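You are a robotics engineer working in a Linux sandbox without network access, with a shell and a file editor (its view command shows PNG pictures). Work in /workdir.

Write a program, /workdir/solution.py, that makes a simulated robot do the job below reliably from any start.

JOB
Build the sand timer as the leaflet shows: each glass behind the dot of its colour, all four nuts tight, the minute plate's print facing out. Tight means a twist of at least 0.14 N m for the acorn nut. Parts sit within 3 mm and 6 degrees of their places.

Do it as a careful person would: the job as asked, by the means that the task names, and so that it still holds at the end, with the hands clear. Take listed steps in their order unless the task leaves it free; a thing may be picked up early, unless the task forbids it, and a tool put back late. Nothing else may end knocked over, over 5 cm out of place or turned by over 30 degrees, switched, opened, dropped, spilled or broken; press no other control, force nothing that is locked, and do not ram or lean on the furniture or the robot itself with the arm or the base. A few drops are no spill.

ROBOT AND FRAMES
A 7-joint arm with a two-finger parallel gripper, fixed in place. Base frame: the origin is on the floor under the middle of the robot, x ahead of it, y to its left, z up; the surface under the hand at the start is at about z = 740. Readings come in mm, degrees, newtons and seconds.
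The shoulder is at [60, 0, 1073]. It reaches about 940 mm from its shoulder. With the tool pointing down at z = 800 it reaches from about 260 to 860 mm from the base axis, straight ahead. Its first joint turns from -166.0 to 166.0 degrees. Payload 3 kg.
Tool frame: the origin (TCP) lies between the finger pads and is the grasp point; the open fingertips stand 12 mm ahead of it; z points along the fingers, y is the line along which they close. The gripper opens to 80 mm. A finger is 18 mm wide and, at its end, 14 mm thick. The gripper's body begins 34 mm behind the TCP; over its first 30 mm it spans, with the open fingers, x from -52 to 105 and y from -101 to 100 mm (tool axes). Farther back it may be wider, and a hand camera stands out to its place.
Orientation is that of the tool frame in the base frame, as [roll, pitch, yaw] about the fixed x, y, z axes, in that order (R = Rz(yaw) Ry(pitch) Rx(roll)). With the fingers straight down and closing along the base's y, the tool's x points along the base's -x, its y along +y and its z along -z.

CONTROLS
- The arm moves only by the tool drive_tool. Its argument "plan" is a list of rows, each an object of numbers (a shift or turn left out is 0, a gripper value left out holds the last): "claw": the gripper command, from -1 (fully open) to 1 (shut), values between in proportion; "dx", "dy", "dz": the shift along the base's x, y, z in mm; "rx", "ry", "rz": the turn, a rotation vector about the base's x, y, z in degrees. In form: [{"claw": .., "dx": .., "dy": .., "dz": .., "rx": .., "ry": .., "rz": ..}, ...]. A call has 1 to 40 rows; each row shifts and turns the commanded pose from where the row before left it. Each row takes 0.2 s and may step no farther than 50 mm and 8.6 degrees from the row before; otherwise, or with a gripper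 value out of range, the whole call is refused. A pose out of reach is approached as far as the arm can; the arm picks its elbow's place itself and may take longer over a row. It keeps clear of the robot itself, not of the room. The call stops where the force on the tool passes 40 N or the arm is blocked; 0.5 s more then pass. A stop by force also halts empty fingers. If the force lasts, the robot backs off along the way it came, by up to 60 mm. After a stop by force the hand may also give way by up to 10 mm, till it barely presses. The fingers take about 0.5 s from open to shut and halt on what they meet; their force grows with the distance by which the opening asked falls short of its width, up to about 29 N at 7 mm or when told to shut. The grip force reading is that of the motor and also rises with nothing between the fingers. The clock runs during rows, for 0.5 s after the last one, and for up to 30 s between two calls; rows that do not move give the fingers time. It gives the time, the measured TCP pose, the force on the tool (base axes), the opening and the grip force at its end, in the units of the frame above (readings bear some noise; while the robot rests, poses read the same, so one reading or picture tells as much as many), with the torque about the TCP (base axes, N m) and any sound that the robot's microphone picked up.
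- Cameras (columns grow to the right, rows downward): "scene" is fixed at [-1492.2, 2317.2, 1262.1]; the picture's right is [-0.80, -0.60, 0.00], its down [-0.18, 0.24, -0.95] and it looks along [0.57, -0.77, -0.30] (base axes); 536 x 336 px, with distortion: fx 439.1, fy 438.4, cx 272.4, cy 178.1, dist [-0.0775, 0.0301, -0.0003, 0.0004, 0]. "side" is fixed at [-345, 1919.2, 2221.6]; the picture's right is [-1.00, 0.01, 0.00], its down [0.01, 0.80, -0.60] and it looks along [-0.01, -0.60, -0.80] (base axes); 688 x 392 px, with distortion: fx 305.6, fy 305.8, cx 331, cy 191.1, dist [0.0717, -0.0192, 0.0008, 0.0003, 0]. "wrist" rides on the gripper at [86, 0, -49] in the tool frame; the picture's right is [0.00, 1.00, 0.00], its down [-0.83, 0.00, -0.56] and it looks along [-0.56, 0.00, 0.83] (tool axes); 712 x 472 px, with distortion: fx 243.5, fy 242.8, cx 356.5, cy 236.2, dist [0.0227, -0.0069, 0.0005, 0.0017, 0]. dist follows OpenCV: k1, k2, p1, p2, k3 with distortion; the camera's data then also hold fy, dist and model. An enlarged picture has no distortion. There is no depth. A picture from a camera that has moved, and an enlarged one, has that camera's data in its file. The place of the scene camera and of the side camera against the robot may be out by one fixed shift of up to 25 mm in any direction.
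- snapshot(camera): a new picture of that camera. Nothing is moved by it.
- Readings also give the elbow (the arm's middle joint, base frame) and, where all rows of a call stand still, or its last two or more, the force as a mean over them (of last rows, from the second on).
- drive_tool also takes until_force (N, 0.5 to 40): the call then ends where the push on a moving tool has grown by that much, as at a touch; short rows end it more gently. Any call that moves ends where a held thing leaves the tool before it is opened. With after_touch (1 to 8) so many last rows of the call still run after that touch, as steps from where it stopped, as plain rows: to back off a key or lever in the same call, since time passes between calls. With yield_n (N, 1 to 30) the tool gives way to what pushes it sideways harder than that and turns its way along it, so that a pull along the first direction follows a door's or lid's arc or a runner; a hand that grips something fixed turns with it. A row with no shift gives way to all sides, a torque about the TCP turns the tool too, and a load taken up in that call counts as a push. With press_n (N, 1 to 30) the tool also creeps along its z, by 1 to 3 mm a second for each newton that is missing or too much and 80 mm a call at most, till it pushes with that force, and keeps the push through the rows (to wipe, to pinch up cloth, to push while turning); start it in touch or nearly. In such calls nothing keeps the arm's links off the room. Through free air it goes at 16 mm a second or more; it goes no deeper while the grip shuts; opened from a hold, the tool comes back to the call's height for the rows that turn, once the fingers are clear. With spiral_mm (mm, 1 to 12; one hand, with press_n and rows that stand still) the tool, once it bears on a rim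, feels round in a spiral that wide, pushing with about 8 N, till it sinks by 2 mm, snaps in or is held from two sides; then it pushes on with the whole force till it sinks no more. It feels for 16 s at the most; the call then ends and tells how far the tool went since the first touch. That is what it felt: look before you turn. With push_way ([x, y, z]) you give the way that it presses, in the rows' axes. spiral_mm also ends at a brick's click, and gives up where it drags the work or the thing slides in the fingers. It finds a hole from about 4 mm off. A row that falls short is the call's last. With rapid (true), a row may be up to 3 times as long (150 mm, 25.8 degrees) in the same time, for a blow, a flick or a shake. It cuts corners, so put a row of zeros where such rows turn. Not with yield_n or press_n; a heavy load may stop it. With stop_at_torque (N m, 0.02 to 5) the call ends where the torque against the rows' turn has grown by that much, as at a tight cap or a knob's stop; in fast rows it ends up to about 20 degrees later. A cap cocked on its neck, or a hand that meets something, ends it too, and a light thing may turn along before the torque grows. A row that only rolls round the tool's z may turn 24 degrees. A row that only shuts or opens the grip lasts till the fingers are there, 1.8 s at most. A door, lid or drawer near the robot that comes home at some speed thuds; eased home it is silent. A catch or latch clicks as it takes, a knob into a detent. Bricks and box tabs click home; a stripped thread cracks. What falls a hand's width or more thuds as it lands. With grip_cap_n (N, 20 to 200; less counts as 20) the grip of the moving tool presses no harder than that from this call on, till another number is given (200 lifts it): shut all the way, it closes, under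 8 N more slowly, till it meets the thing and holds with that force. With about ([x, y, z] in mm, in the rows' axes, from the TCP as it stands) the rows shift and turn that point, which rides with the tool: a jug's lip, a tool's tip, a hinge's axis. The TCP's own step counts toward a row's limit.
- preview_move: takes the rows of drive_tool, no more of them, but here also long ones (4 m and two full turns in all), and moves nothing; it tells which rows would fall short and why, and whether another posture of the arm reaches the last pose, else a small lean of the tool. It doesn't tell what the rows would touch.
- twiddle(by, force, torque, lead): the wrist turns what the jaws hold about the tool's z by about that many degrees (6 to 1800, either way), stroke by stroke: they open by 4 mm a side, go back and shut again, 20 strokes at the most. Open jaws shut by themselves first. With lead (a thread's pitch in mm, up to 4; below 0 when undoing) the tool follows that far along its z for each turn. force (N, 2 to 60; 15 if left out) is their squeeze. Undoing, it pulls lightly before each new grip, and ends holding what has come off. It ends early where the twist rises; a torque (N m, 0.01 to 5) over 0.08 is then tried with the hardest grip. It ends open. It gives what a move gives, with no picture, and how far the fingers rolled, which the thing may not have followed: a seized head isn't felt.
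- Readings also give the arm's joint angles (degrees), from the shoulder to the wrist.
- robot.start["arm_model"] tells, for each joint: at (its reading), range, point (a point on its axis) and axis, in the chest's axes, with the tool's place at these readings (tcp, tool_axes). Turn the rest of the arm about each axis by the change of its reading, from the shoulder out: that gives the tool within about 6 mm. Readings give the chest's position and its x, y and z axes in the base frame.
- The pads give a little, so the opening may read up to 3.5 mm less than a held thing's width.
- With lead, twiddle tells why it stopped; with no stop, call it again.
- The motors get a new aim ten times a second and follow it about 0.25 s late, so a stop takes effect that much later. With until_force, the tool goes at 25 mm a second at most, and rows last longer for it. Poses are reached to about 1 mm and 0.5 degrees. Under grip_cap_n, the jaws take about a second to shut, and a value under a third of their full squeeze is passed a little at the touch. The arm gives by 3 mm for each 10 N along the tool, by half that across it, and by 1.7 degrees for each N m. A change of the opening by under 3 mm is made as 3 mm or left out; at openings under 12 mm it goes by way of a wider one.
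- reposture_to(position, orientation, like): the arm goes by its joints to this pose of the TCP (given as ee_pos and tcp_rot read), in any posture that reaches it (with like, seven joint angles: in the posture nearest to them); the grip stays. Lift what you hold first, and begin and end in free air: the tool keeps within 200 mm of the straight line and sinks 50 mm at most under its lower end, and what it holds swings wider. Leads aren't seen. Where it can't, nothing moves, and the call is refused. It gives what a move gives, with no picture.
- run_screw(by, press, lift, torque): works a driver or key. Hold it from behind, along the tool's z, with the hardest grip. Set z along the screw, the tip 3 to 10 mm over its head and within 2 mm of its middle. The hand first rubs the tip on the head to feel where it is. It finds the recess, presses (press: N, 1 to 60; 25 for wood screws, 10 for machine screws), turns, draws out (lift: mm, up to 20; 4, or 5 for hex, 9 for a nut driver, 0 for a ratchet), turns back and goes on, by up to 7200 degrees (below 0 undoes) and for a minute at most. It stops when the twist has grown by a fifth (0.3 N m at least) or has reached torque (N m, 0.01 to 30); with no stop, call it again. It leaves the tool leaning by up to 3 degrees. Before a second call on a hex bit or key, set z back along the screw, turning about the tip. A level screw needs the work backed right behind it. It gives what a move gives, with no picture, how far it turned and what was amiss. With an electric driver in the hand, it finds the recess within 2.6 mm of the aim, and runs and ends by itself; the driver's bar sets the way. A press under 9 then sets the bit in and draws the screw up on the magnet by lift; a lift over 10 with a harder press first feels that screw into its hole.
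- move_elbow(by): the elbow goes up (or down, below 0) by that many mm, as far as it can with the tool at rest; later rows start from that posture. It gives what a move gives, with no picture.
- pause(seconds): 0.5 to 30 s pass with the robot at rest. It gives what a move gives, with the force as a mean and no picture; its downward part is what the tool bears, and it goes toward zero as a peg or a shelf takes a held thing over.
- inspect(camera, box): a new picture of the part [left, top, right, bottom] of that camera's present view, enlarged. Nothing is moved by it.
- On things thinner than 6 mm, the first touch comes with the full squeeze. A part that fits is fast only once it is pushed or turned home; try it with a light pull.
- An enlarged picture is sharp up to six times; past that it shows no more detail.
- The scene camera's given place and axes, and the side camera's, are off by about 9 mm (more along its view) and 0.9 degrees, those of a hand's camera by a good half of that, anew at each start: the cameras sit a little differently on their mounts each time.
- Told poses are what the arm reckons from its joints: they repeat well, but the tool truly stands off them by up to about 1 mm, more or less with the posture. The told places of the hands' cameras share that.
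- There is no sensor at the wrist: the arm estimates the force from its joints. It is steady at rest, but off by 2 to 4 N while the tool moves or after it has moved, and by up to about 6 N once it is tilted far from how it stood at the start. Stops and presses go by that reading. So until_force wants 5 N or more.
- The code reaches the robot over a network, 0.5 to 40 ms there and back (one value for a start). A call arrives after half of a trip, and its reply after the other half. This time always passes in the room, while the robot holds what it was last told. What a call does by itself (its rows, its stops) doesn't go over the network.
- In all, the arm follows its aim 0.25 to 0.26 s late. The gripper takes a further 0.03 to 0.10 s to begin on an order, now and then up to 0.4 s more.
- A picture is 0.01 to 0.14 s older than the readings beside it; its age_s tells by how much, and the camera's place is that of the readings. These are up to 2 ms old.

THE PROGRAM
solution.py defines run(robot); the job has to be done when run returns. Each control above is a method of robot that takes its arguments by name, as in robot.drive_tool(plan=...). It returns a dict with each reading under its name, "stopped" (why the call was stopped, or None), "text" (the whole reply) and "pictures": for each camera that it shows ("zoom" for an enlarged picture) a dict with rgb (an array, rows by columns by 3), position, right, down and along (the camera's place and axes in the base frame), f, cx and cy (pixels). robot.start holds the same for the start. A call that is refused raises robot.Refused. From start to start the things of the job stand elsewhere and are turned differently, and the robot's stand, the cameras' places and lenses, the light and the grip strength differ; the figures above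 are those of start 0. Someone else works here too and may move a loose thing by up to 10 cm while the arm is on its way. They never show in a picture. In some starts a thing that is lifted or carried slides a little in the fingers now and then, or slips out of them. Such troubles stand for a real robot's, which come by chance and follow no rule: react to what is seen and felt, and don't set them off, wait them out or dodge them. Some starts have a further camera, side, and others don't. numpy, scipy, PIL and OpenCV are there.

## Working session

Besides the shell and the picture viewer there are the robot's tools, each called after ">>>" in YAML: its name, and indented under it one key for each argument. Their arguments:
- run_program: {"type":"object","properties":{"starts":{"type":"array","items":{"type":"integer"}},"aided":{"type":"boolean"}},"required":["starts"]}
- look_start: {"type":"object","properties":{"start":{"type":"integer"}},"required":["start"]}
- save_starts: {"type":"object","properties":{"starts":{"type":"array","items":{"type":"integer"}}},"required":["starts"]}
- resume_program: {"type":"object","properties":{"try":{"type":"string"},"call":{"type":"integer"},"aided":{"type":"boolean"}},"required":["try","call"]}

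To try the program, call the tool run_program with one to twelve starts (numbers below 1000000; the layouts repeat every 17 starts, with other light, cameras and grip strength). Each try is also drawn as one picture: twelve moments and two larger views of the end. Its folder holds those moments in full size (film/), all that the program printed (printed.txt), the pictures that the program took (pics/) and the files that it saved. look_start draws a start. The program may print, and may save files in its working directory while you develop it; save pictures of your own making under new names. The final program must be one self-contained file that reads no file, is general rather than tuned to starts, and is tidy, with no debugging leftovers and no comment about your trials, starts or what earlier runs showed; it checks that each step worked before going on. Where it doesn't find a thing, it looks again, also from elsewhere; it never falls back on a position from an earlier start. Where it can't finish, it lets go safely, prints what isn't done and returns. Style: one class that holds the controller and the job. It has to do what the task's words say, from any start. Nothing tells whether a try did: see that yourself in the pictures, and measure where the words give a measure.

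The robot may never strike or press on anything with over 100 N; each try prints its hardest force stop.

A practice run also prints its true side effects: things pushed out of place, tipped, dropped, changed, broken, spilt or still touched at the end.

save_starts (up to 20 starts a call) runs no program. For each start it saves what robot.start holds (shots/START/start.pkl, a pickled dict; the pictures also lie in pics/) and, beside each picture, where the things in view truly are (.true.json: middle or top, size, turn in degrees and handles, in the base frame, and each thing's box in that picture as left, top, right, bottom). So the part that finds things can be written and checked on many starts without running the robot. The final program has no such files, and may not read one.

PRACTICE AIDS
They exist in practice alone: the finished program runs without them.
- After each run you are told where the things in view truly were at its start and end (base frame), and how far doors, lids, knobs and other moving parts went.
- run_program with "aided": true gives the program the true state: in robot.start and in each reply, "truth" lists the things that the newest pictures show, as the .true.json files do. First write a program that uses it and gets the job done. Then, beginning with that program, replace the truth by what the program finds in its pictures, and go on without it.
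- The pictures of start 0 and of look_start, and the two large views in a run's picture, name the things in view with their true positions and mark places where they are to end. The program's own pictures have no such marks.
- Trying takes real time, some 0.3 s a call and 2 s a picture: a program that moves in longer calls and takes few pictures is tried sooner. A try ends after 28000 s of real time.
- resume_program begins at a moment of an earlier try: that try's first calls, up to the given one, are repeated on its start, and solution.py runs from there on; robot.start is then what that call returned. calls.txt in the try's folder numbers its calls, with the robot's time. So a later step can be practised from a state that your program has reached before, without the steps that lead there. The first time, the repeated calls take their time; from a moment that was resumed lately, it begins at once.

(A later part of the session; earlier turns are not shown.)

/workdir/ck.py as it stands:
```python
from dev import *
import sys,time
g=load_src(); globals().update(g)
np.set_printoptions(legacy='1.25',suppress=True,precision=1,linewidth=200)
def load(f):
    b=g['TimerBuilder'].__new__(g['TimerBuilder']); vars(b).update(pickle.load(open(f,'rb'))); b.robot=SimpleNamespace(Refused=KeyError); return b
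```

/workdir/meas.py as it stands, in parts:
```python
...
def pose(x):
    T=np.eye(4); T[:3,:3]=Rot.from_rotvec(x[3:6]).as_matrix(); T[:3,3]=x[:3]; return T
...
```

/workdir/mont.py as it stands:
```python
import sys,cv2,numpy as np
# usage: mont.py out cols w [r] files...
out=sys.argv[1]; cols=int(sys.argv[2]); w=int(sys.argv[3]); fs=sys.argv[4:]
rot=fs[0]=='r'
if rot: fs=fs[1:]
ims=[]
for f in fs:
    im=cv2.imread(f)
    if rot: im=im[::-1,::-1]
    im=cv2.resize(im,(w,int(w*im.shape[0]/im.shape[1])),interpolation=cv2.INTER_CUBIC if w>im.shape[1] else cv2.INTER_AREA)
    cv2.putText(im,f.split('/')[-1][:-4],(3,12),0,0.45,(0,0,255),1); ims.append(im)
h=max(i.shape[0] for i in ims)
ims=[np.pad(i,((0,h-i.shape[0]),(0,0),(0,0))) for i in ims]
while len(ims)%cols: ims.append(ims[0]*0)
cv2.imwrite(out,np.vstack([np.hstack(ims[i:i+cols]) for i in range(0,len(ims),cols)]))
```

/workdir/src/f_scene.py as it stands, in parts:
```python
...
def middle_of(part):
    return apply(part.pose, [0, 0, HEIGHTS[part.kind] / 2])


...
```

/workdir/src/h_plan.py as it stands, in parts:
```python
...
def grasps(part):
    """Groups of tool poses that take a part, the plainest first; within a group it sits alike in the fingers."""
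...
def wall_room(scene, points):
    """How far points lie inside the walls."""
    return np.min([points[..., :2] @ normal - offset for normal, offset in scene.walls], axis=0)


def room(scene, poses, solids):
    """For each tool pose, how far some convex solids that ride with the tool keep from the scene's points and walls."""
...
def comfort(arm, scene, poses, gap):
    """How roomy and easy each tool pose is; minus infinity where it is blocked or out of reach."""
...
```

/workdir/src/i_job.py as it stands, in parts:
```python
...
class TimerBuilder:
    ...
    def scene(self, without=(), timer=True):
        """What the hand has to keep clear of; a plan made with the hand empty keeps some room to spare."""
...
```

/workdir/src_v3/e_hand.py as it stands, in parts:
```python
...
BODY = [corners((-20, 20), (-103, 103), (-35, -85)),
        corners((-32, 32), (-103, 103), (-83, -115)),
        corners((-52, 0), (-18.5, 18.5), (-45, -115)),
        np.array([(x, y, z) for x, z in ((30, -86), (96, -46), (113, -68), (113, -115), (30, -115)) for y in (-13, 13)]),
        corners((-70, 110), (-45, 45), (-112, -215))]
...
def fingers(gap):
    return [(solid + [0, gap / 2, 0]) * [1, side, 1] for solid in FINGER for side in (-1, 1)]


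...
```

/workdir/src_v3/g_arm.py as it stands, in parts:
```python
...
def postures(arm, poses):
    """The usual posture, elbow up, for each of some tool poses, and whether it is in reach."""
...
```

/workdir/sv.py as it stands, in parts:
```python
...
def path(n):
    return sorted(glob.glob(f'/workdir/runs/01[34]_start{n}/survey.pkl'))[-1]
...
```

```bash
cd /workdir; python summ.py runs/022_* | cut -c1-330
```

```text
== runs/022_start153
 g0.0
62 STOCK True base [589.  -67.5 740. ] 169.3 corr [-2.5 -3.5 -3.  -0.1  0.5  0.1] leaflet True
62 seat t10 0. m-9 s.00 s.00 g29.0 |IN b.95 h.96(-0.1,0.1,-1.0,0.3) b.84 h.98(0.4,0.1,-0.2,0.1) F-5.1 b.85 check 0.89 [ 0.2  0.  -0.3]
87 seat t10 0. m-12 s.99 s.99 g28.4 |IN b.98 h.94(0.7,0.6,-1.0,0.1) b.81 h.97(0.1,-0.0,-0.2,0.2) F-12. F-5.2 b.84 check 0.88 [-0.2 -0.2 -0.3]
113 seat t30 0. m-21 s.98 s.99 g28.3 |DOWN h.99(0.4,0.4,-0.3,0.5) F-3.9
132 seat t0 0. m-9 s.99 s.98 g29.0 |IN b.97 h.99(0.4,-0.4,-0.1,0.3) b.92 h.98(0.1,0.1,-0.5,0.1) F-11.1 F-5. b.91 check 0.86 [ 0.8 -0.  -0.2]
158 glass t0 0. m-0 s.93 s.89 g18.7 |IN b.96 h.90(-2.9,-0.1,0.1,-2.3) b.87 h.90(-0.1,0.2,0.4,-0.0) F-5.6 b.85 check 0.84 [ 0.6 -0.5  0.8]
183 glass t0 0. m-3 s.92 s.84 g18.8 |IN b.97 h.92(0.0,-0.1,-0.7,0.0) b.97 h.81(0.2,0.1,0.5,0.0) F-5.4 b.99 check 0.79 [0.2 0.5 0.8]
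208 glass t0 0. m-3 s.90 s.86 g19.0 |IN b.96 h.86(0.0,-0.2,-0.2,0.0) b.86 h.86(0.1,-0.4,0.2,0.0) F-5.2 b.88 check 0.84 [-0.6  0.5  0.5]
233 cap t0 0. m-1 s.94 s.98 g25.6 STOP:pped in row 9: the held thing left the tool; the commanded pose is  []
243 TROUBLE the cap has slipped out of the fingers g0.0 b.95
281 STOCK True base [588.4 -66.7 740.7] 169.2 corr [-2.5 -3.5 -3.  -0.1  0.5  0.1] leaflet True
281 cap t0 0. m-1 s.94 s.97 g25.8 |IN b.93 h.96(0.3,-0.1,-0.8,0.2) b.82 h.97(0.3,0.3,0.2,-0.0) F-5.8 b.82 check 0.98 [0.6 0.7 0.5]
306 cap t0 0. m-1 s.92 s.98 g26.0 |IN b.97 h.96(0.8,0.2,-0.5,0.1) b.96 h.95(-0.1,-0.2,0.1,0.0) F-5.9 b.94 check 0.98 [1.  0.  0.5]
331 cap_ t50 0. m-7 s.89 s.96 g26.0 |DOWN h.99(0.0,0.2,-0.4,-0.0) F-4.6
350 cap t0 0. m-1 s.93 s.97 g26.0 |IN b.93 h.95(0.6,0.3,-0.2,0.1) b.91 h.97(-0.0,-0.5,-0.4,0.1) F-6.2 b.91 check 0.99 [0.2 0.1 0.6]
375 spindle t0 0. m-2 s.91 s.87 g16.4 |IN b.96 h.80(-0.3,0.2,-0.4,-0.0) b.96 h.82(0.1,0.0,-0.3,0.0) F-5.6 b.92 check 0.62 [0.7 0.6 0.5]
402 spindle t0 0. m-2 s.92 s.89 g16.4 |IN b.94 h.81(0.3,-0.0,-0.4,0.0) b.93 h.80(0.0,0.2,-0.3,-0.0) F-6.1 b.92 check 0.86 [-0.3 -0.1  0.4]
429 spindle t-10  0. m-4 s.94 s.86 g16.3 |IN b.98 h.84(0.7,-0.3,-0.9,-0.0) b.98 h.86(0.6,0.2,0.2,0.0) F-8.2 F-8.2 b.00 check 0.80 [0.5 0.2 0.1]
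457 spindle t0 0. m-4 s.89 s.86 g16.4 |IN b.94 h.80(0.1,0.2,-0.4,0.0) b.92 h.80(0.0,-0.2,-0.2,0.0) F-6. b.94 check 0.83 [-0.5  0.5  0.1]
484 top t-0.1 0.1 m-1 b.00 s.97 s.98 g49.4 |IN h.95(0.0,-0.3,-0.3,-0.0) h.94(0.3,0.2,0.2,0.0) F-5. b.86 check 0.86 [ 0.1 -0.   0. ]
511 nut t0 0. m-2 s.93 s.90 g21.2 |IN b.87 h.86(-0.7,0.2,-0.1,0.1) r.00[-0.1,,0.5,,0.,] h.90(-0.3,0.1,0.4,0.2) F-4.5 T889.9 check 0.88 [ 0.  -0.8  4.1] T885.6 check 0.91 [0.2 0.1 1. ] T884.1! check 0.90 [ 1.9  2.  -0.6] T885.2! check 0.90 [ 0.6  0.2 -0.9] b.88 check 0.92 [-0.   0.8  0.1]
547 nut t0 0. m-2 s.96 s.90 g20.5 |IN STOP: held thing left the tool; the commanded pose is now the measured o []
558 TROUBLE the nut has slipped out of the fingers g0.0 b.87
595 STOCK True base [589.5 -66.  740. ] 169.2 corr [-2.5 -3.5 -3.  -0.1  0.5  0.1] leaflet True
595 nut t0 0. m-2 s.95 s.93 g20.5 |IN b.89 h.89(-1.5,0.2,1.8,0.1) r.00[-0.1,,0.2,,0.,] h.91(0.0,-0.2,0.3,0.1) F-4.6 T890.7 check 0.89 [-0.4  1.   4.1] T884.6 check 0.90 [-0.9 -2.7  0.3] T883.8! check 0.90 [ 0.8  3.5 -0.9] T885.1! check 0.88 [-0.3 -0.1 -0.8] b.91 check 0.91 [-0.1  0.4 -0. ]
631 SHIFT TIMER [ 0. 30.] b.91 g49.4 b.88
642 nut_ t0 0. m-6 s.90 s.85 g21.1 |DOWN h.94(-0.1,0.0,0.1,-0.3) F-4.7
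661 nut_ t50 0. m-7 s.84 s.83 g21.2 |DOWN h.83(-0.2,-0.2,-0.2,-0.0) F-4.7
680 nut t0 0. m-2 s.95 s.92 g20.9 |IN b.91 h.89(-0.3,0.3,0.4,0.0) r.99[0.1,0.2,0.,] h.90(0.0,0.0,0.2,0.1) F-4.8 T889.5 check 0.86 [1.  0.6 4.1] T885.9 check 0.87 [-1.  -2.   2.1] T885.6! check 0.84 [-1.4  1.7  0. ] T885.1! check 0.85 [ 0.3  0.6 -1. ] b.94 check 0.91 [ 0.1  0.4 -0. ]
716 nut_ t0 0. m-25 s.82 s.90 g21.0 |DOWN h.88(-0.6,0.1,0.0,0.1) F-4.4
735 nut t0 0. m-2 s.95 s.90 g20.6 |IN b.85 h.88(-0.5,0.3,0.1,0.0) r.00[0.3,0.5,0.,] h.88(-0.4,0.2,0.1,0.0) F-4.9 T889.0 check 0.86 [-1.6 -2.3  3.3] T886.2 check 0.88 [0.4 0.1 1.1] T884.9! check 0.88 [1.  1.1 0.1] T885.0! check 0.87 [ 1.7 -1.5 -0.9] b.93 check 0.91 [-0.4  0.6  0.7]
771 SHIFT TIMER [-30.   0.] b.93 g49.4 b.93
782 plate t 34 -13. m-18 s.97 s.96 g2.3 |IN b.94 h.97(-0.0,-0.6,0.1,-0.0) b.89 h.97(0.0,0.2,-0.0,-0.0) F-6.1 b.92 h.96(-0.0,0.0,-0.0,-0.0) F-6.7
815 PUSH b.93 check plate 0.97 -1 42 sway 0.1 TRUE-est [43.2 -9.2  6. ] ya F-1.
827 PUSH b.94 check plate 0.99 0 0 sway 0.2 TRUE-est [-0.7  0.8  0.2] yaw 
== runs/022_start155
 g0.0
62 STOCK True base [644.6  37.  739.9] 72.6 corr [ 0.5  0.1 -9.7 -0.3  0.6  0. ] leaflet True
62 seat t0 0. m-9 s.99 s.99 g29.2 |IN b.98 h.92(0.4,-0.1,-0.6,0.2) b.89 h.90(0.3,-0.1,1.0,0.3) F-6.1 b.91 check 0.86 [-0.5  0.3 -0.1]
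87 seat t10 0. m-9 s.99 s.99 g28.4 |IN b.96 h.91(0.6,-0.5,-0.6,0.1) b.81 h.95(-0.1,0.2,-0.2,0.2) F-11.5 F-11.3 b.82 h.91(-0.4,-0.1,-0.0,-2.2) F-11.7 F-11.5 b.80 h.96(-0.3,-0.0,0.0,-1.3) F-11.9 F-11.9 b.81 h.98(-0.2,0.3,-0.5,-0.7) F-12.2 F-12.2 b.82 h.97(-0.0,-0.6,0.4,-0.0) F-5. b.87 check 0.89 [-0.4  0.5 -0.3]
144 seat t10 0. m-10 s.97 s.00
149 TROUBLE the seat is not where it was g0.0 b.95
187 STOCK True base [644.4  37.2 740.3] 72.6 corr [ 0.5  0.1 -9.7 -0.3  0.6  0. ] leaflet True
187 seat t10 0. m-11 s.98 s.99 g29.2 |IN b.97 h.92(0.1,-0.1,-0.2,0.3) b.80 h.94(0.2,0.1,-0.5,-0.0) F-4.8 b.85 check 0.87 [ 0.4 -0.1 -0.2]
212 glass t0 0. m-0 s.92 s.88 g18.7 |IN b.92 h.88(0.2,-0.2,-0.3,-0.0) b.97 h.85(0.1,-0.5,0.0,-0.0) F-5.5 b.97 check 0.80 [-0.3  0.3  0.7]
237 glass t0 0. m-3 s.92 s.84 g18.7 |IN b.96 h.86(-0.3,-0.3,-0.6,-0.0) b.86 h.86(0.4,0.0,-0.0,0.0) F-5.5 b.89 check 0.81 [ 0.7 -0.   0.7]
262 glass t30 0. m-6 s.95 s.93 g18.7 |IN b.98 h.87(0.7,-0.1,-0.5,-0.0) b.94 h.89(-0.3,-0.0,0.2,-0.0) F-6.5 b.92 check 0.89 [-0.2  0.3  1.1]
287 cap t0 0. m-1 s.94 s.97 g25.9 |IN b.96 h.91(0.5,-0.4,-0.5,0.1) b.96 h.94(0.1,0.3,-0.1,0.0) F-5.8 b.97 check 0.98 [ 0.4 -0.   0.7]
312 cap t-10  0. m-4 s.94 s.97 g25.6 |IN b.96 h.93(1.1,-0.3,-0.4,-0.1) b.98 h.94(-0.1,-0.6,-0.7,0.0) F-6.1 b.98 check 0.96 [-0.2  0.3  0.6]
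337 cap t30 0. m-9 s.90 s.99 g25.9 |IN b.97 h.99(-0.2,-0.2,-0.3,0.0) b.97 h.98(0.1,-0.5,-0.1,-0.2) F-5.6 b.96 check 0.98 [0.2 0.5 0.1]
362 spindle t0 0. m-2 s.84 s.85 g16.9 |IN b.92 h.83(0.1,-0.1,-1.0,0.0) b.92 h.83(0.2,-0.0,-0.5,-0.0) F-7. b.94 check 0.75 [-0.9 -0.2  0.8]
389 spindle t0 0. m-2 s.85 s.85 g16.9 |IN b.96 h.81(-0.3,-0.1,-0.2,-0.0) b.96 h.80(0.2,-0.2,-0.3,-0.0) F-5. b.99 check 0.79 [0.5 0.9 0.2]
416 spindle t0 0. m-2 s.91 s.84 g16.9 |IN b.99 h.86(0.6,-0.1,-0.6,0.0) b.98 h.85(-0.1,0.1,0.0,0.0) F-5.9 b.99 check 0.84 [-0.   0.5  0.6]
443 spindle t0 0. m-2 s.89 s.87 g16.9 |IN b.94 h.87(0.1,0.0,-1.0,-0.0) b.94 h.83(0.3,0.1,-0.1,-0.0) F-6.2 b.93 check 0.78 [ 0.2 -0.2  0.1]
470 top t-0 -0.1 m-1 b.99 s.97 s.99 g49.7 |IN h.96(0.1,-0.3,-0.1,-0.1) h.96(-0.1,-0.1,0.2,0.0) F-4.7 b.87 check 0.85 [ 0.1  0.1 -0.1]
497 nut t0 0. m-2 s.91 s.92 g20.5 |IN b.83 h.88(-0.9,-0.1,0.1,0.1) r.00[-0.4,-0.5,,0.,] h.90(-0.2,-0.3,0.1,-0.0) F-4.2 T889.6 check 0.83 [0.1 0.2 4.3] T886.6 check 0.90 [-4.4 -1.   0.2] T883.9! check 0.84 [-0.2  1.4 -0.1] T885.7! check 0.90 [-1.2  1.5 -1.2] b.86 check 0.91 [ 0.9  0.3 -0.7]
533 nut_ t50 0. m-8 s.85 s.86 g21.2 |DOWN h.85(-1.6,0.0,1.5,-0.3) F-4.6
552 nut t0 0. m-2 s.90 s.91 g20.5 |IN b.90 h.89(-0.5,-0.1,0.0,0.0) r.90[,1.,,-0.3,,0.,] h.88(-0.2,-0.1,0.1,-0.0) F-4.7 T889.0 check 0.88 [-0.8 -0.6  4.1] T886.2 check 0.89 [-0.6 -0.8  0.9] T884.4! check 0.88 [ 2.   1.  -0.9] T885.5! check 0.88 [-0.1  0.2 -0.9] b.87 check 0.89 [ 1.   0.2 -0.2]
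588 nut_ t25 0. m-8 s.76 s.85 g21.2 |DOWN h.91(-0.1,-0.1,0.2,-0.2) F-4.9
607 nut t0 0. m-2 s.87 s.90 g20.5 |IN b.87 h.88(-0.8,-0.1,-0.2,0.1) r.61[-0.4,-0.1,-0.,] h.90(-0.0,-0.2,0.5,0.1) F-5.5 T889.0 check 0.88 [-0.3 -0.8  5.2] T885.7 check 0.89 [-0.9 -0.7  1.3] T884.4! check 0.91 [2.  2.7 0.1] T884.4! check 0.89 [-0.2 -0.1  0. ] b.86 check 0.93 [ 0.1  0.7 -0.7]
643 nut_ t50 0. m-9 s.88 s.85 g21.2 |DOWN h.86(0.1,0.3,0.2,0.0) F-4.3
662 nut t0 0. m-2 s.94 s.91 g20.5 |IN b.87 h.87(-0.9,-0.0,-0.1,0.0) r.98[-0.6,,0.,,,0.,] h.88(-0.0,-0.3,0.6,-0.1) F-4.5 T889.8 check 0.85 [0.  0.9 4.3] T885.9 check 0.84 [-0.1 -0.3  2. ] T885.5! check 0.89 [ 1.7  0.9 -0.9] T884.8! check 0.91 [-0.  -0.2 -0.9] b.91 check 0.92 [ 0.1  0.8 -0.7]
698 SHIFT TIMER [-26. -15.] b.91 g49.7 b.94
709 plate t 34 -13. m-17 s.95 s.95 g2.2 |IN b.94 h.97(0.0,0.1,-0.0,-0.0) b.84 h.00(0.8,-0.3,0.4,-0.0) F-7.8
734 PUSH b.87 check plate 0.99 -1 48 sway 0.7 TRUE-est [-17.  -46.3   5.7] F-0.3
746 PUSH b.87 check plate 0.98 0 0 sway 0.6 TRUE-est [ 0.2  0.7 -0.2] yaw 
== runs/022_start157
 g0.0
62 STOCK True base [608.6  95.1 740. ] -89.8 corr [  2.1   0.8 -10.3  -0.   -0.3  -0.5] leaflet True
62 seat t0 0. m-9 s.99 s.99 g29.0 |IN b.97 h.97(0.3,0.5,-0.2,0.2) b.94 h.99(-0.1,0.2,-0.3,0.1) F-5. b.94 check 0.87 [ 0.3  0.5 -0.3]
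87 seat t10 0. m-10 s.98 s.99 g28.7 |IN b.96 h.98(-0.2,0.3,-0.4,0.1) b.81 h.99(0.1,0.4,0.2,0.0) F-5. b.84 check 0.89 [-0.1  0.7 -0.5]
112 seat t10 0. m-11 s.99 s.96 g28.3 |IN STOP: held thing left the tool; the commanded pose is now the measured o []
123 TROUBLE the seat has slipped out of the fingers g0.0 b.97
160 STOCK True base [608.4  94.9 740.4] -89.9 corr [  2.1   0.8 -10.3  -0.   -0.3  -0.5] leaflet True
160 seat t50 0. m-11 s.99 s.99 g29.0 |DOWN h.99(-0.1,0.6,0.4,-0.3) F-3.2
179 seat t10 0. m-10 s.97 s.99 g29.0 |IN b.96 h.98(-0.5,0.2,-0.2,0.3) b.82 h.97(0.1,-0.2,0.3,-0.1) F-11.6 F-11.5 b.84 h.97(-0.4,0.4,-0.1,0.0) F-5. b.86 check 0.87 [-0.  -0.  -0.7]
212 glass t0 0. m-0 s.94 s.87 g18.9 |IN b.97 h.89(0.1,0.3,0.0,0.0) b.95 h.87(-0.0,0.0,-0.3,0.0) F-5.8 b.96 check 0.87 [-0.  -0.1  0.7]
237 glass t0 0. m-3 s.92 s.86 g18.5 |IN b.97 h.85(0.1,0.5,-0.0,0.0) b.99 h.78(0.1,-0.7,-0.2,0.0) F-5.9 b.99 check 0.76 [ 0.6 -0.6  1. ]
262 glass t30 0. m-9 s.95 s.95 g18.9 |IN b.98 h.88(0.0,0.3,0.2,0.0) b.94 h.91(0.8,-0.1,-0.5,0.0) F-6.5 b.94 check 0.84 [0.3 0.8 0.2]
287 cap t0 0. m-1 s.94 s.99 g25.9 |IN b.97 h.97(0.1,0.7,0.1,0.1) b.96 h.98(-0.1,0.0,-0.2,-0.0) F-6. b.97 check 0.97 [ 0.4 -0.1  0.4]
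312 cap t0 0. m-1 s.94 s.99 g25.5 |IN b.98 h.98(0.3,0.7,-0.1,0.2) b.98 h.98(0.3,-0.5,-0.3,0.0) F-5.7 b.98 check 0.99 [0.4 0.2 0.1]
337 cap t0 0. m-2 s.93 s.99 g25.9 |IN b.93 h.98(0.5,0.0,-0.2,0.1) b.89 h.97(-0.2,0.4,-0.3,0.1) F-5.7 b.91 check 0.97 [0.5 0.5 0.3]
362 spindle t0 0. m-2 s.92 s.88 g16.8 |IN b.97 h.80(0.2,-0.3,0.3,-0.0) b.98 h.80(0.4,0.3,-0.1,-0.0) F-6.3 b.98 check 0.53 [ 0.   0.2 -0.1]
389 spindle t0 0. m-2 s.86 s.88 g16.8 |IN b.95 h.84(-0.3,0.7,-0.2,-0.0) b.93 h.85(-0.3,-0.5,-0.3,0.0) F-5.8 b.97 check 0.84 [0.2 0.1 0.2]
416 spindle t0 0. m-2 s.88 s.89 g16.8 |IN b.98 h.83(-0.5,0.0,0.0,0.0) b.99 h.81(-0.1,0.2,-0.1,-0.0) F-5.7 b.00 check 0.88 [-0.2  0.7  0.2]
443 spindle t0 0. m-2 s.91 s.87 g16.8 |IN b.99 h.85(0.4,-0.0,-0.4,-0.0) b.98 h.86(0.3,0.0,0.1,0.0) F-6.2 b.00 check 0.88 [-0.3  0.4  0.4]
470 top t 0 -0.1 m-7 b.00 s.96 s.96 g49.3 |IN h.97(-1.0,0.5,4.8,0.1) h.97(-0.1,-0.1,-0.2,-0.0) F-5.8 b.90 check 0.88 [ 0.   0.2 -0.2]
497 nut t0 0. m-2 s.94 s.90 g21.3 |IN b.90 h.90(-1.5,0.1,1.4,0.3) r.13[0.,0.,0.] h.91(-0.2,0.0,-0.2,0.1) F-4.8 T889.5 check 0.91 [-0.2 -1.9  3.8] T884.8 check 0.92 [-0.   0.1  1. ] T883.4! check 0.90 [ 2.9  2.1 -0.2] T884.1! check 0.90 [-0.1 -2.  -0.8] b.88 check 0.90 [ 0.3 -0.6 -0. ]
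533 nut t0 0. m-2 s.92 s.88 g21.3 |IN STOP: held thing left the tool; the commanded pose is now the measured o []
544 TROUBLE the nut has slipped out of the fingers g0.0 b.90
581 STOCK True base [609.8  95.9 740.1] -90.2 corr [  2.1   0.8 -10.3  -0.   -0.3  -0.5] leaflet True
581 nut t0 0. m-4 s.93 s.90 g21.0 |IN b.88 h.85(-0.5,0.3,0.1,0.0) r.00[-0.5,-0.5,,0.,] h.88(-0.1,0.0,0.7,0.0) F-4.5 T888.9 check 0.90 [0.8 0.8 3.9] T885.9 check 0.89 [-1.2 -1.8  1. ] T883.6! check 0.90 [-1.   2.  -0.9] T884.7! check 0.90 [ 1.  -1.9 -0.7] b.93 check 0.90 [-0.5 -0.2  0.7]
617 nut_ t50 0. m-9 s.88 s.86 g21.3 |DOWN h.90(-1.6,0.1,1.3,-0.0) F-3.2
636 nut t0 0. m-2 s.93 s.88 g21.3 |IN b.91 h.90(-2.4,0.5,1.3,0.3)
650 TROUBLE the nut can no longer go in this way |DOWN h.92(0.2,-0.6,-0.0,0.2) F-2.6
660 nut t0 0. m-2 s.95 s.88 g21.3 |IN b.92 h.82(-0.6,-0.1,-0.0,-0.1) r.92[-0.4,-0.7,,0.,] h.86(-0.3,0.3,0.3,-0.1) F-4.9 T888.9 check 0.89 [-0.  -1.   4.1] T885.7 check 0.88 [ 0.2 -0.1  1. ] T883.8! check 0.84 [0.4 1.  0. ] T884.6! check 0.84 [ 0.3 -0.3  0.1] b.92 check 0.92 [ 0.8  0.  -0.8]
696 nut_ t25 0. m-7 s.83 s.84 g21.3 STOP:pped in row 3: the held thing left the tool; the commanded pose is  []
705 TROUBLE the nut has slipped out of the fingers
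== runs/022_start158
 g0.0
62 STOCK True base [582.2  88.7 739.9] 159.1 corr [ 1.3  1.4 -6.4 -0.1 -0.1  0.3] leaflet True
62 seat t0 0. m-10 s.98 s.95 g28.9 |IN b.97 h.94(-0.1,0.2,-0.4,0.3) b.93 h.93(0.6,-0.0,0.2,0.1) F-5.1 b.92 check 0.85 [ 0.7 -0.4 -0.2]
87 seat t20 0. m-16 s.98 s.99 g28.6 |IN b.96 h.95(0.1,-0.1,-0.3,0.3) b.76 h.97(0.0,0.3,0.1,0.1) F-11.6 F-11.3 b.82 h.94(1.7,-0.2,0.3,5.4) F-4.8 b.86 check 0.88 [ 0.4  0.4 -0.4]
120 glass t0 0. m-4 s.95 s.86 g18.7 |DOWN h.84(-0.6,-0.4,-0.1,-0.0) F-4.3
139 seat t30 0. m-11 s.99 s.98 g28.2 |DOWN h.99(-0.1,-0.4,0.3,0.1) F-3.9
158 seat t10 0. m-10 s.98 s.99 g28.4 |IN b.96 h.91(0.4,-0.0,-0.6,0.3) b.80 h.93(-0.0,0.1,-0.2,0.2) F-5.4 b.82 check 0.88 [-0.4 -0.3 -0.4]
183 glass t0 0. m-0 s.88 s.89 g18.4 |IN b.98 h.86(0.2,0.4,0.1,0.0) b.88 h.86(0.1,-0.2,0.1,-0.0) F-5.3 b.90 check 0.82 [0.3 0.3 0.7]
208 glass t0 0. m-3 s.90 s.85 g18.9 |IN b.97 h.84(0.2,0.3,0.4,-0.0) b.98 h.78(0.1,-0.0,-0.3,0.0) F-5.5 b.99 check 0.73 [0.3 0.8 1.1]
233 glass t0 0. m-3 s.89 s.85 g18.7 |IN b.96 h.80(0.6,0.2,-0.2,-0.0) b.85 h.83(-0.1,0.0,0.2,-0.0) F-5.4 b.87 check 0.84 [-0.3 -0.2  0.5]
258 cap t0 0. m-1 s.92 s.98 g26.0 |IN b.93 h.87(0.3,0.2,-0.4,0.1) b.82 h.94(0.5,0.3,-0.2,0.0) F-5.6 b.88 check 0.97 [0.9 0.8 0.6]
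283 cap t0 0. m-1 s.93 s.99 g25.7 |IN b.93 h.93(0.8,0.4,-0.3,0.0) b.92 h.97(0.3,0.0,-0.1,0.1) F-5.9 b.91 check 0.99 [ 0.4 -0.2  0.6]
308 cap t0 0. m-1 s.92 s.98 g25.8 |IN b.97 h.94(1.0,0.3,-0.2,-0.0) b.98 h.95(0.0,0.0,-0.3,0.1) F-6. b.98 check 0.95 [1.2 0.2 0.4]
333 spindle t0 0. m-2 s.80 s.80 g16.5 |IN b.97 h.80(-0.4,-0.3,0.2,-0.0) b.96 h.79(-0.1,0.3,-0.2,-0.0) F-5.4 b.95 check 0.75 [0.1 0.1 0.8]
360 spindle t-10  0. m-2 s.86 s.78 g16.2 |IN b.97 h.76(-0.6,0.2,0.2,0.0) b.92 h.78(-0.0,-0.1,-0.2,0.0) F-7.4 b.88 check 0.61 [0.3 0.4 0.3]
387 spindle t0 0. m-2 s.89 s.82 g16.5 |IN STOP: held thing left the tool; the commanded pose is now the measured o []
398 TROUBLE the spindle has slipped out of the fingers g0.0 b.92
435 STOCK True base [581.2  88.  741.4] 159.1 corr [ 1.3  1.4 -6.4 -0.1 -0.1  0.3] leaflet True
435 spindle t0 0. m-2 s.84 s.84 g16.7 |IN b.96 h.83(-0.2,0.3,-0.4,-0.0) b.91 h.82(-0.1,-0.5,0.3,-0.0) F-5.8 b.92 check 0.76 [-0.4  0.4  0. ]
462 spindle t-10  0. m-5 s.87 s.81 g16.3 |IN b.98 h.76(-0.8,0.2,-0.1,0.0) b.99 h.80(0.2,0.2,0.5,0.0) F-4.9 b.93 check 0.86 [0.3 0.1 0.7]
489 top t-0.1 -0  m-2 b.00 s.99 s.98 g49.5 |IN h.94(-0.1,0.2,-0.2,0.0) h.96(0.1,0.0,0.0,0.0) F-13.2 F-13.2 h.94(-0.2,0.1,0.1,0.2) F-4.6 b.81 check 0.85 [-0.  -0.  -0.1]
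523 nut t0 0. m-2 s.91 s.90 g20.9 |IN b.77 h.82(-0.2,0.3,-0.0,-0.1) r.77[-0.4,,0.6,,0.,] h.88(-0.4,-0.1,0.3,0.0) F-4.7 T889.9 check 0.86 [-1.1 -1.8  4.3] T887.3 check 0.90 [-1.  -1.2  1.1] T884.9! check 0.88 [ 1.3  0.9 -0.8] T884.8! check 0.87 [-0.2 -0.3 -0.7] b.88 check 0.93 [ 0.6  0.8 -1. ]
559 nut t0 0. m-2 s.91 s.91 g21.1 |IN b.86 h.87(-0.7,0.2,0.0,0.1) r.78[-0.8,,0.5,,0.,] h.88(-0.3,0.3,0.4,-0.0) F-4.9 T888.7 check 0.89 [0.7 0.6 3.9] T885.4 check 0.89 [-0.9 -2.8  1.1] T883.4! check 0.87 [-1.1  2.8 -0.8] T885.1! check 0.86 [-0.4 -1.1  0.3] b.85 check 0.91 [-0.7  0.2  0.7]
595 nut t0 0. m-2 s.92 s.89 g21.1 |IN b.90 h.88(-0.4,0.4,0.3,-0.0) r.67[-0.6,,0.8,-0.,] h.89(-0.2,-0.1,0.1,0.1) F-4.5 T889.3 check 0.85 [-0.2  0.1  4.9] T886.5 check 0.88 [-0.3 -1.5  1.1] T883.9! check 0.86 [-0.8  1.9  0.1] T884.0! check 0.88 [0.7 0.2 0.1] b.85 check 0.93 [-0.   1.2 -0.5]
631 nut_ t50 0. m-9 s.85 s.83 g21.1 |DOWN h.84(-0.1,-0.2,-0.1,0.1) F-4.7
650 nut t0 0. m-2 s.91 s.91 g20.6 STOP:pped in row 9: the held thing left the tool; the commanded pose is  []
660 TROUBLE the nut has slipped out of the fingers g0.0 b.88
698 STOCK True base [578.3  86.1 740.1] 158.9 corr [ 1.3  1.4 -6.4 -0.1 -0.1  0.3] leaflet True
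698 TROUBLE there is no way to fit a nut g0.0 b.88
735 STOCK True base [578.5  86.1 740.2] 159.0 corr [ 1.3  1.4 -6.4 -0.1 -0.1  0.3] leaflet True
735 TROUBLE there is no way to fit a nut
```

View /workdir/runs/022_start153/film.png

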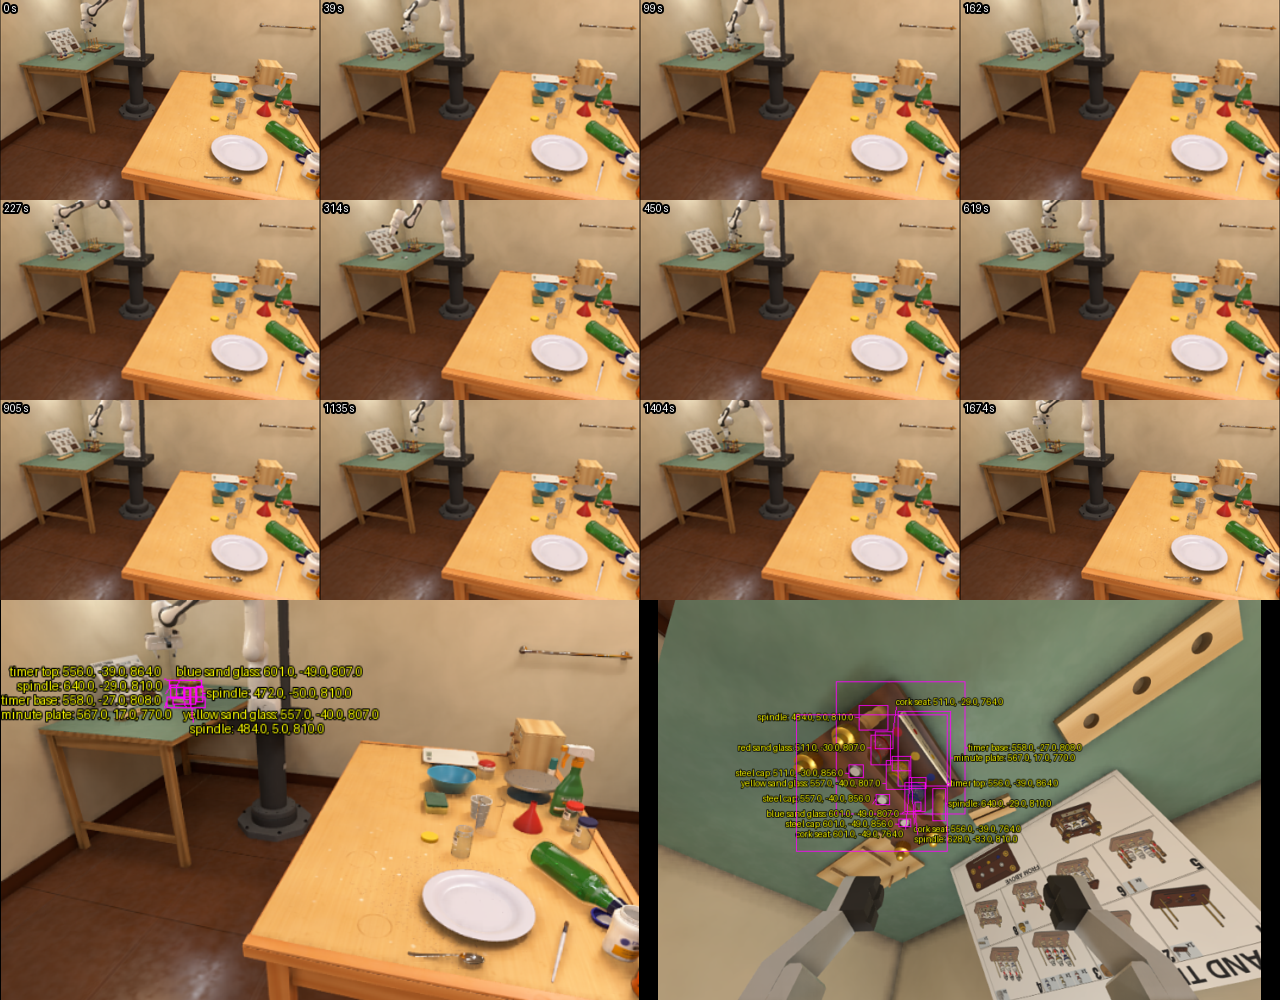

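```bash
cd /workdir; for d in runs/022_start15[378]; do echo == $d; grep -A24 'left the tool' $d/log.txt | grep -v 'cpu\|grip\|base sc' | cut -c1-140 | awk '/left the tool/{print; k=""} /TROUBLE/{k=$5; print} k!="" && $3==k {print}'; done; tail -22 runs/022_start158/log.txt | cut -c1-200
```

```text
== runs/022_start153
 243  298.1    drive_tool pos [496.8, 350.3, 1040.5] F [1.9, -0.9, -0.2] gap 0.0 stopped in row 9: the held thing left the tool; the command
 243  298.1 TROUBLE the cap has slipped out of the fingers
 281  322.3       cap steel [517.  261.  753.5] 0.74 
 281  322.3       cap steel [422.8 133.1 753.5] 0.73 
 281  322.3       cap steel [457.4 289.3 753.5] 0.71 LYING
 558  829.2    reposture_to pos [535.2, -219.6, 1045.5] F [4.4, 2.7, 1.3] gap 0.0 the held thing left the tool; the commanded pose is now th
 558  829.2 TROUBLE the nut has slipped out of the fingers
 595  851.2       nut yellow [ 536.2 -229.5  754.2] 0.89 
 595  851.2       nut yellow [ 594.4 -179.1  751.1] 0.71 LYING
 595  851.2       nut yellow [ 677.8 -178.1  751.1] 0.67 LYING
== runs/022_start157
 123  150.5    reposture_to pos [569.5, 234.3, 1041.1] F [0.8, -2.8, 1.7] gap 0.0 the held thing left the tool; the commanded pose is now th
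 123  150.5 TROUBLE the seat has slipped out of the fingers
 160  175.1       seat wood [581.4 218.9 750. ] 0.91 
 544  807.9    reposture_to pos [582.0, -145.9, 1041.8] F [1.7, 6.0, 2.5] gap 0.0 the held thing left the tool; the commanded pose is now th
 544  807.9 TROUBLE the nut has slipped out of the fingers
 581  831.2       nut yellow [565.2 -81.1 754.2] 0.91 
 581  831.2       nut yellow [ 500.6 -480.4  751.1] 0.90 LYING
 581  831.2       nut yellow [ 416.5 -117.   751.1] 0.84 LYING
 705 1304.6    drive_tool pos [497.5, -477.7, 777.0] F [-0.2, -1.8, 1.4] gap 0.0 stopped in row 3: the held thing left the tool; the command
 705 1304.6 TROUBLE the nut has slipped out of the fingers
== runs/022_start158
 398  495.2    reposture_to pos [583.2, 6.4, 1043.3] F [1.1, 1.1, -0.1] gap 0.0 the held thing left the tool; the commanded pose is now the 
 398  495.2 TROUBLE the spindle has slipped out of the fingers
 435  518.6       spindle wood [ 817.2 -314.6  795.9] 0.84 
 435  518.6       spindle wood [587.2 -14.7 787.9] 0.81 
 660 1243.0    drive_tool pos [471.5, -149.5, 1040.6] F [-0.4, -0.6, 0.9] gap 0.0 stopped in row 9: the held thing left the tool; the comman
 660 1243.0 TROUBLE the nut has slipped out of the fingers
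 698 1267.2       nut yellow [ 478.7 -467.5  751. ] 0.82 LYING
 698 1267.2 TROUBLE there is no way to fit a nut
 735 1316.4 TROUBLE there is no way to fit a nut
 655 1236.3   sight nut match 0.91 d [0.5 0.3 0.  0.  0.  0. ] TRUE-est [288.3 269.5   6.9] yaw -85.0 tilt 0
 657 1239.0   feel False short by [-0.7 -0.2 -0.3] [-0.1 -0.1 -0.1] F [2.4, 0.5, -0.4]
 658 1239.8   grip 0 -> 20.6 38.1
 660 1243.0    drive_tool pos [471.5, -149.5, 1040.6] F [-0.4, -0.6, 0.9] gap 0.0 stopped in row 9: the held thing left the tool; the commanded pose is  []
 660 1243.0 TROUBLE the nut has slipped out of the fingers
 660 1243.0 -- cpu 0.6
 662 1245.0   grip 0 -> 0.0 29.6
 698 1267.2   base score 0.88 d [-0.5 -0.1  0.1 -0.1] TRUE-est [ 0.3 -0.3 -0.6] yaw 159.0 tilt 0
 698 1267.2 STOCK True base [578.3  86.1 740.1] 158.9 corr [ 1.3  1.4 -6.4 -0.1 -0.1  0.3] leaflet True
 698 1267.2       nut yellow [ 478.7 -467.5  751. ] 0.82 LYING
 698 1267.2       plate ivory [758.4 120.9 760.9] 0.71 
 698 1267.2 -- cpu 5.0
 698 1267.2 TROUBLE there is no way to fit a nut
 698 1267.2 -- cpu 19.2
 699 1290.7   grip 0 -> 0.0 29.2
 735 1316.4   base score 0.88 d [0.2 0.  0.1 0.1] TRUE-est [ 0.2 -0.3 -0.7] yaw 159.0 tilt 0
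 735 1316.4 STOCK True base [578.5  86.1 740.2] 159.0 corr [ 1.3  1.4 -6.4 -0.1 -0.1  0.3] leaflet True
 735 1316.4       nut yellow [ 478.6 -467.4  751. ] 0.81 LYING
 735 1316.4       plate ivory [758.8 120.3 760.9] 0.77 
 735 1316.4 -- cpu 4.9
 735 1316.4 TROUBLE there is no way to fit a nut
 735 1316.4 -- cpu 18.7
```

```bash
cd /workdir; ls runs/022_start158/ck*| tail -3; cat > t26.py <<'E'
from ck import *
b=load('runs/022_start158/ck0735.pkl') if os.path.exists('runs/022_start158/ck0735.pkl') else None
for n,o in b.walls: print('wall',n,o)
p=b.loose[0]; print(middle_of(p), p.pose[:3,2], 'wall room', wall_room(b.scene(), middle_of(p)))
sc=b.scene([p])
for gr in grasps(p):
    T=np.array(gr); print(T[0][:3,2], comfort(b.arm,sc,T,36), postures(b.arm,T), room(sc,T,BODY), room(sc,T,fingers(36)))
E
python t26.py; python mont.py /tmp/a.png 2 640 runs/022_start158/film/$(ls runs/022_start158/film | tail -1) ; ls runs/022_start158/film
```

```text
runs/022_start158/ck0660.pkl
runs/022_start158/ck0698.pkl
runs/022_start158/ck0735.pkl
00_0s.png
01_40s.png
02_89s.png
03_135s.png
04_208s.png
05_290s.png
06_359s.png
07_495s.png
08_753s.png
09_1050s.png
10_1175s.png
11_1316s.pngTraceback (most recent call last):
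  File "/workdir/t26.py", line 2, in <module>
    b=load('runs/022_start158/ck0735.pkl') if os.path.exists('runs/022_start158/ck0735.pkl') else None
                                              ^^
NameError: name 'os' is not defined. Did you forget to import 'os'?
```

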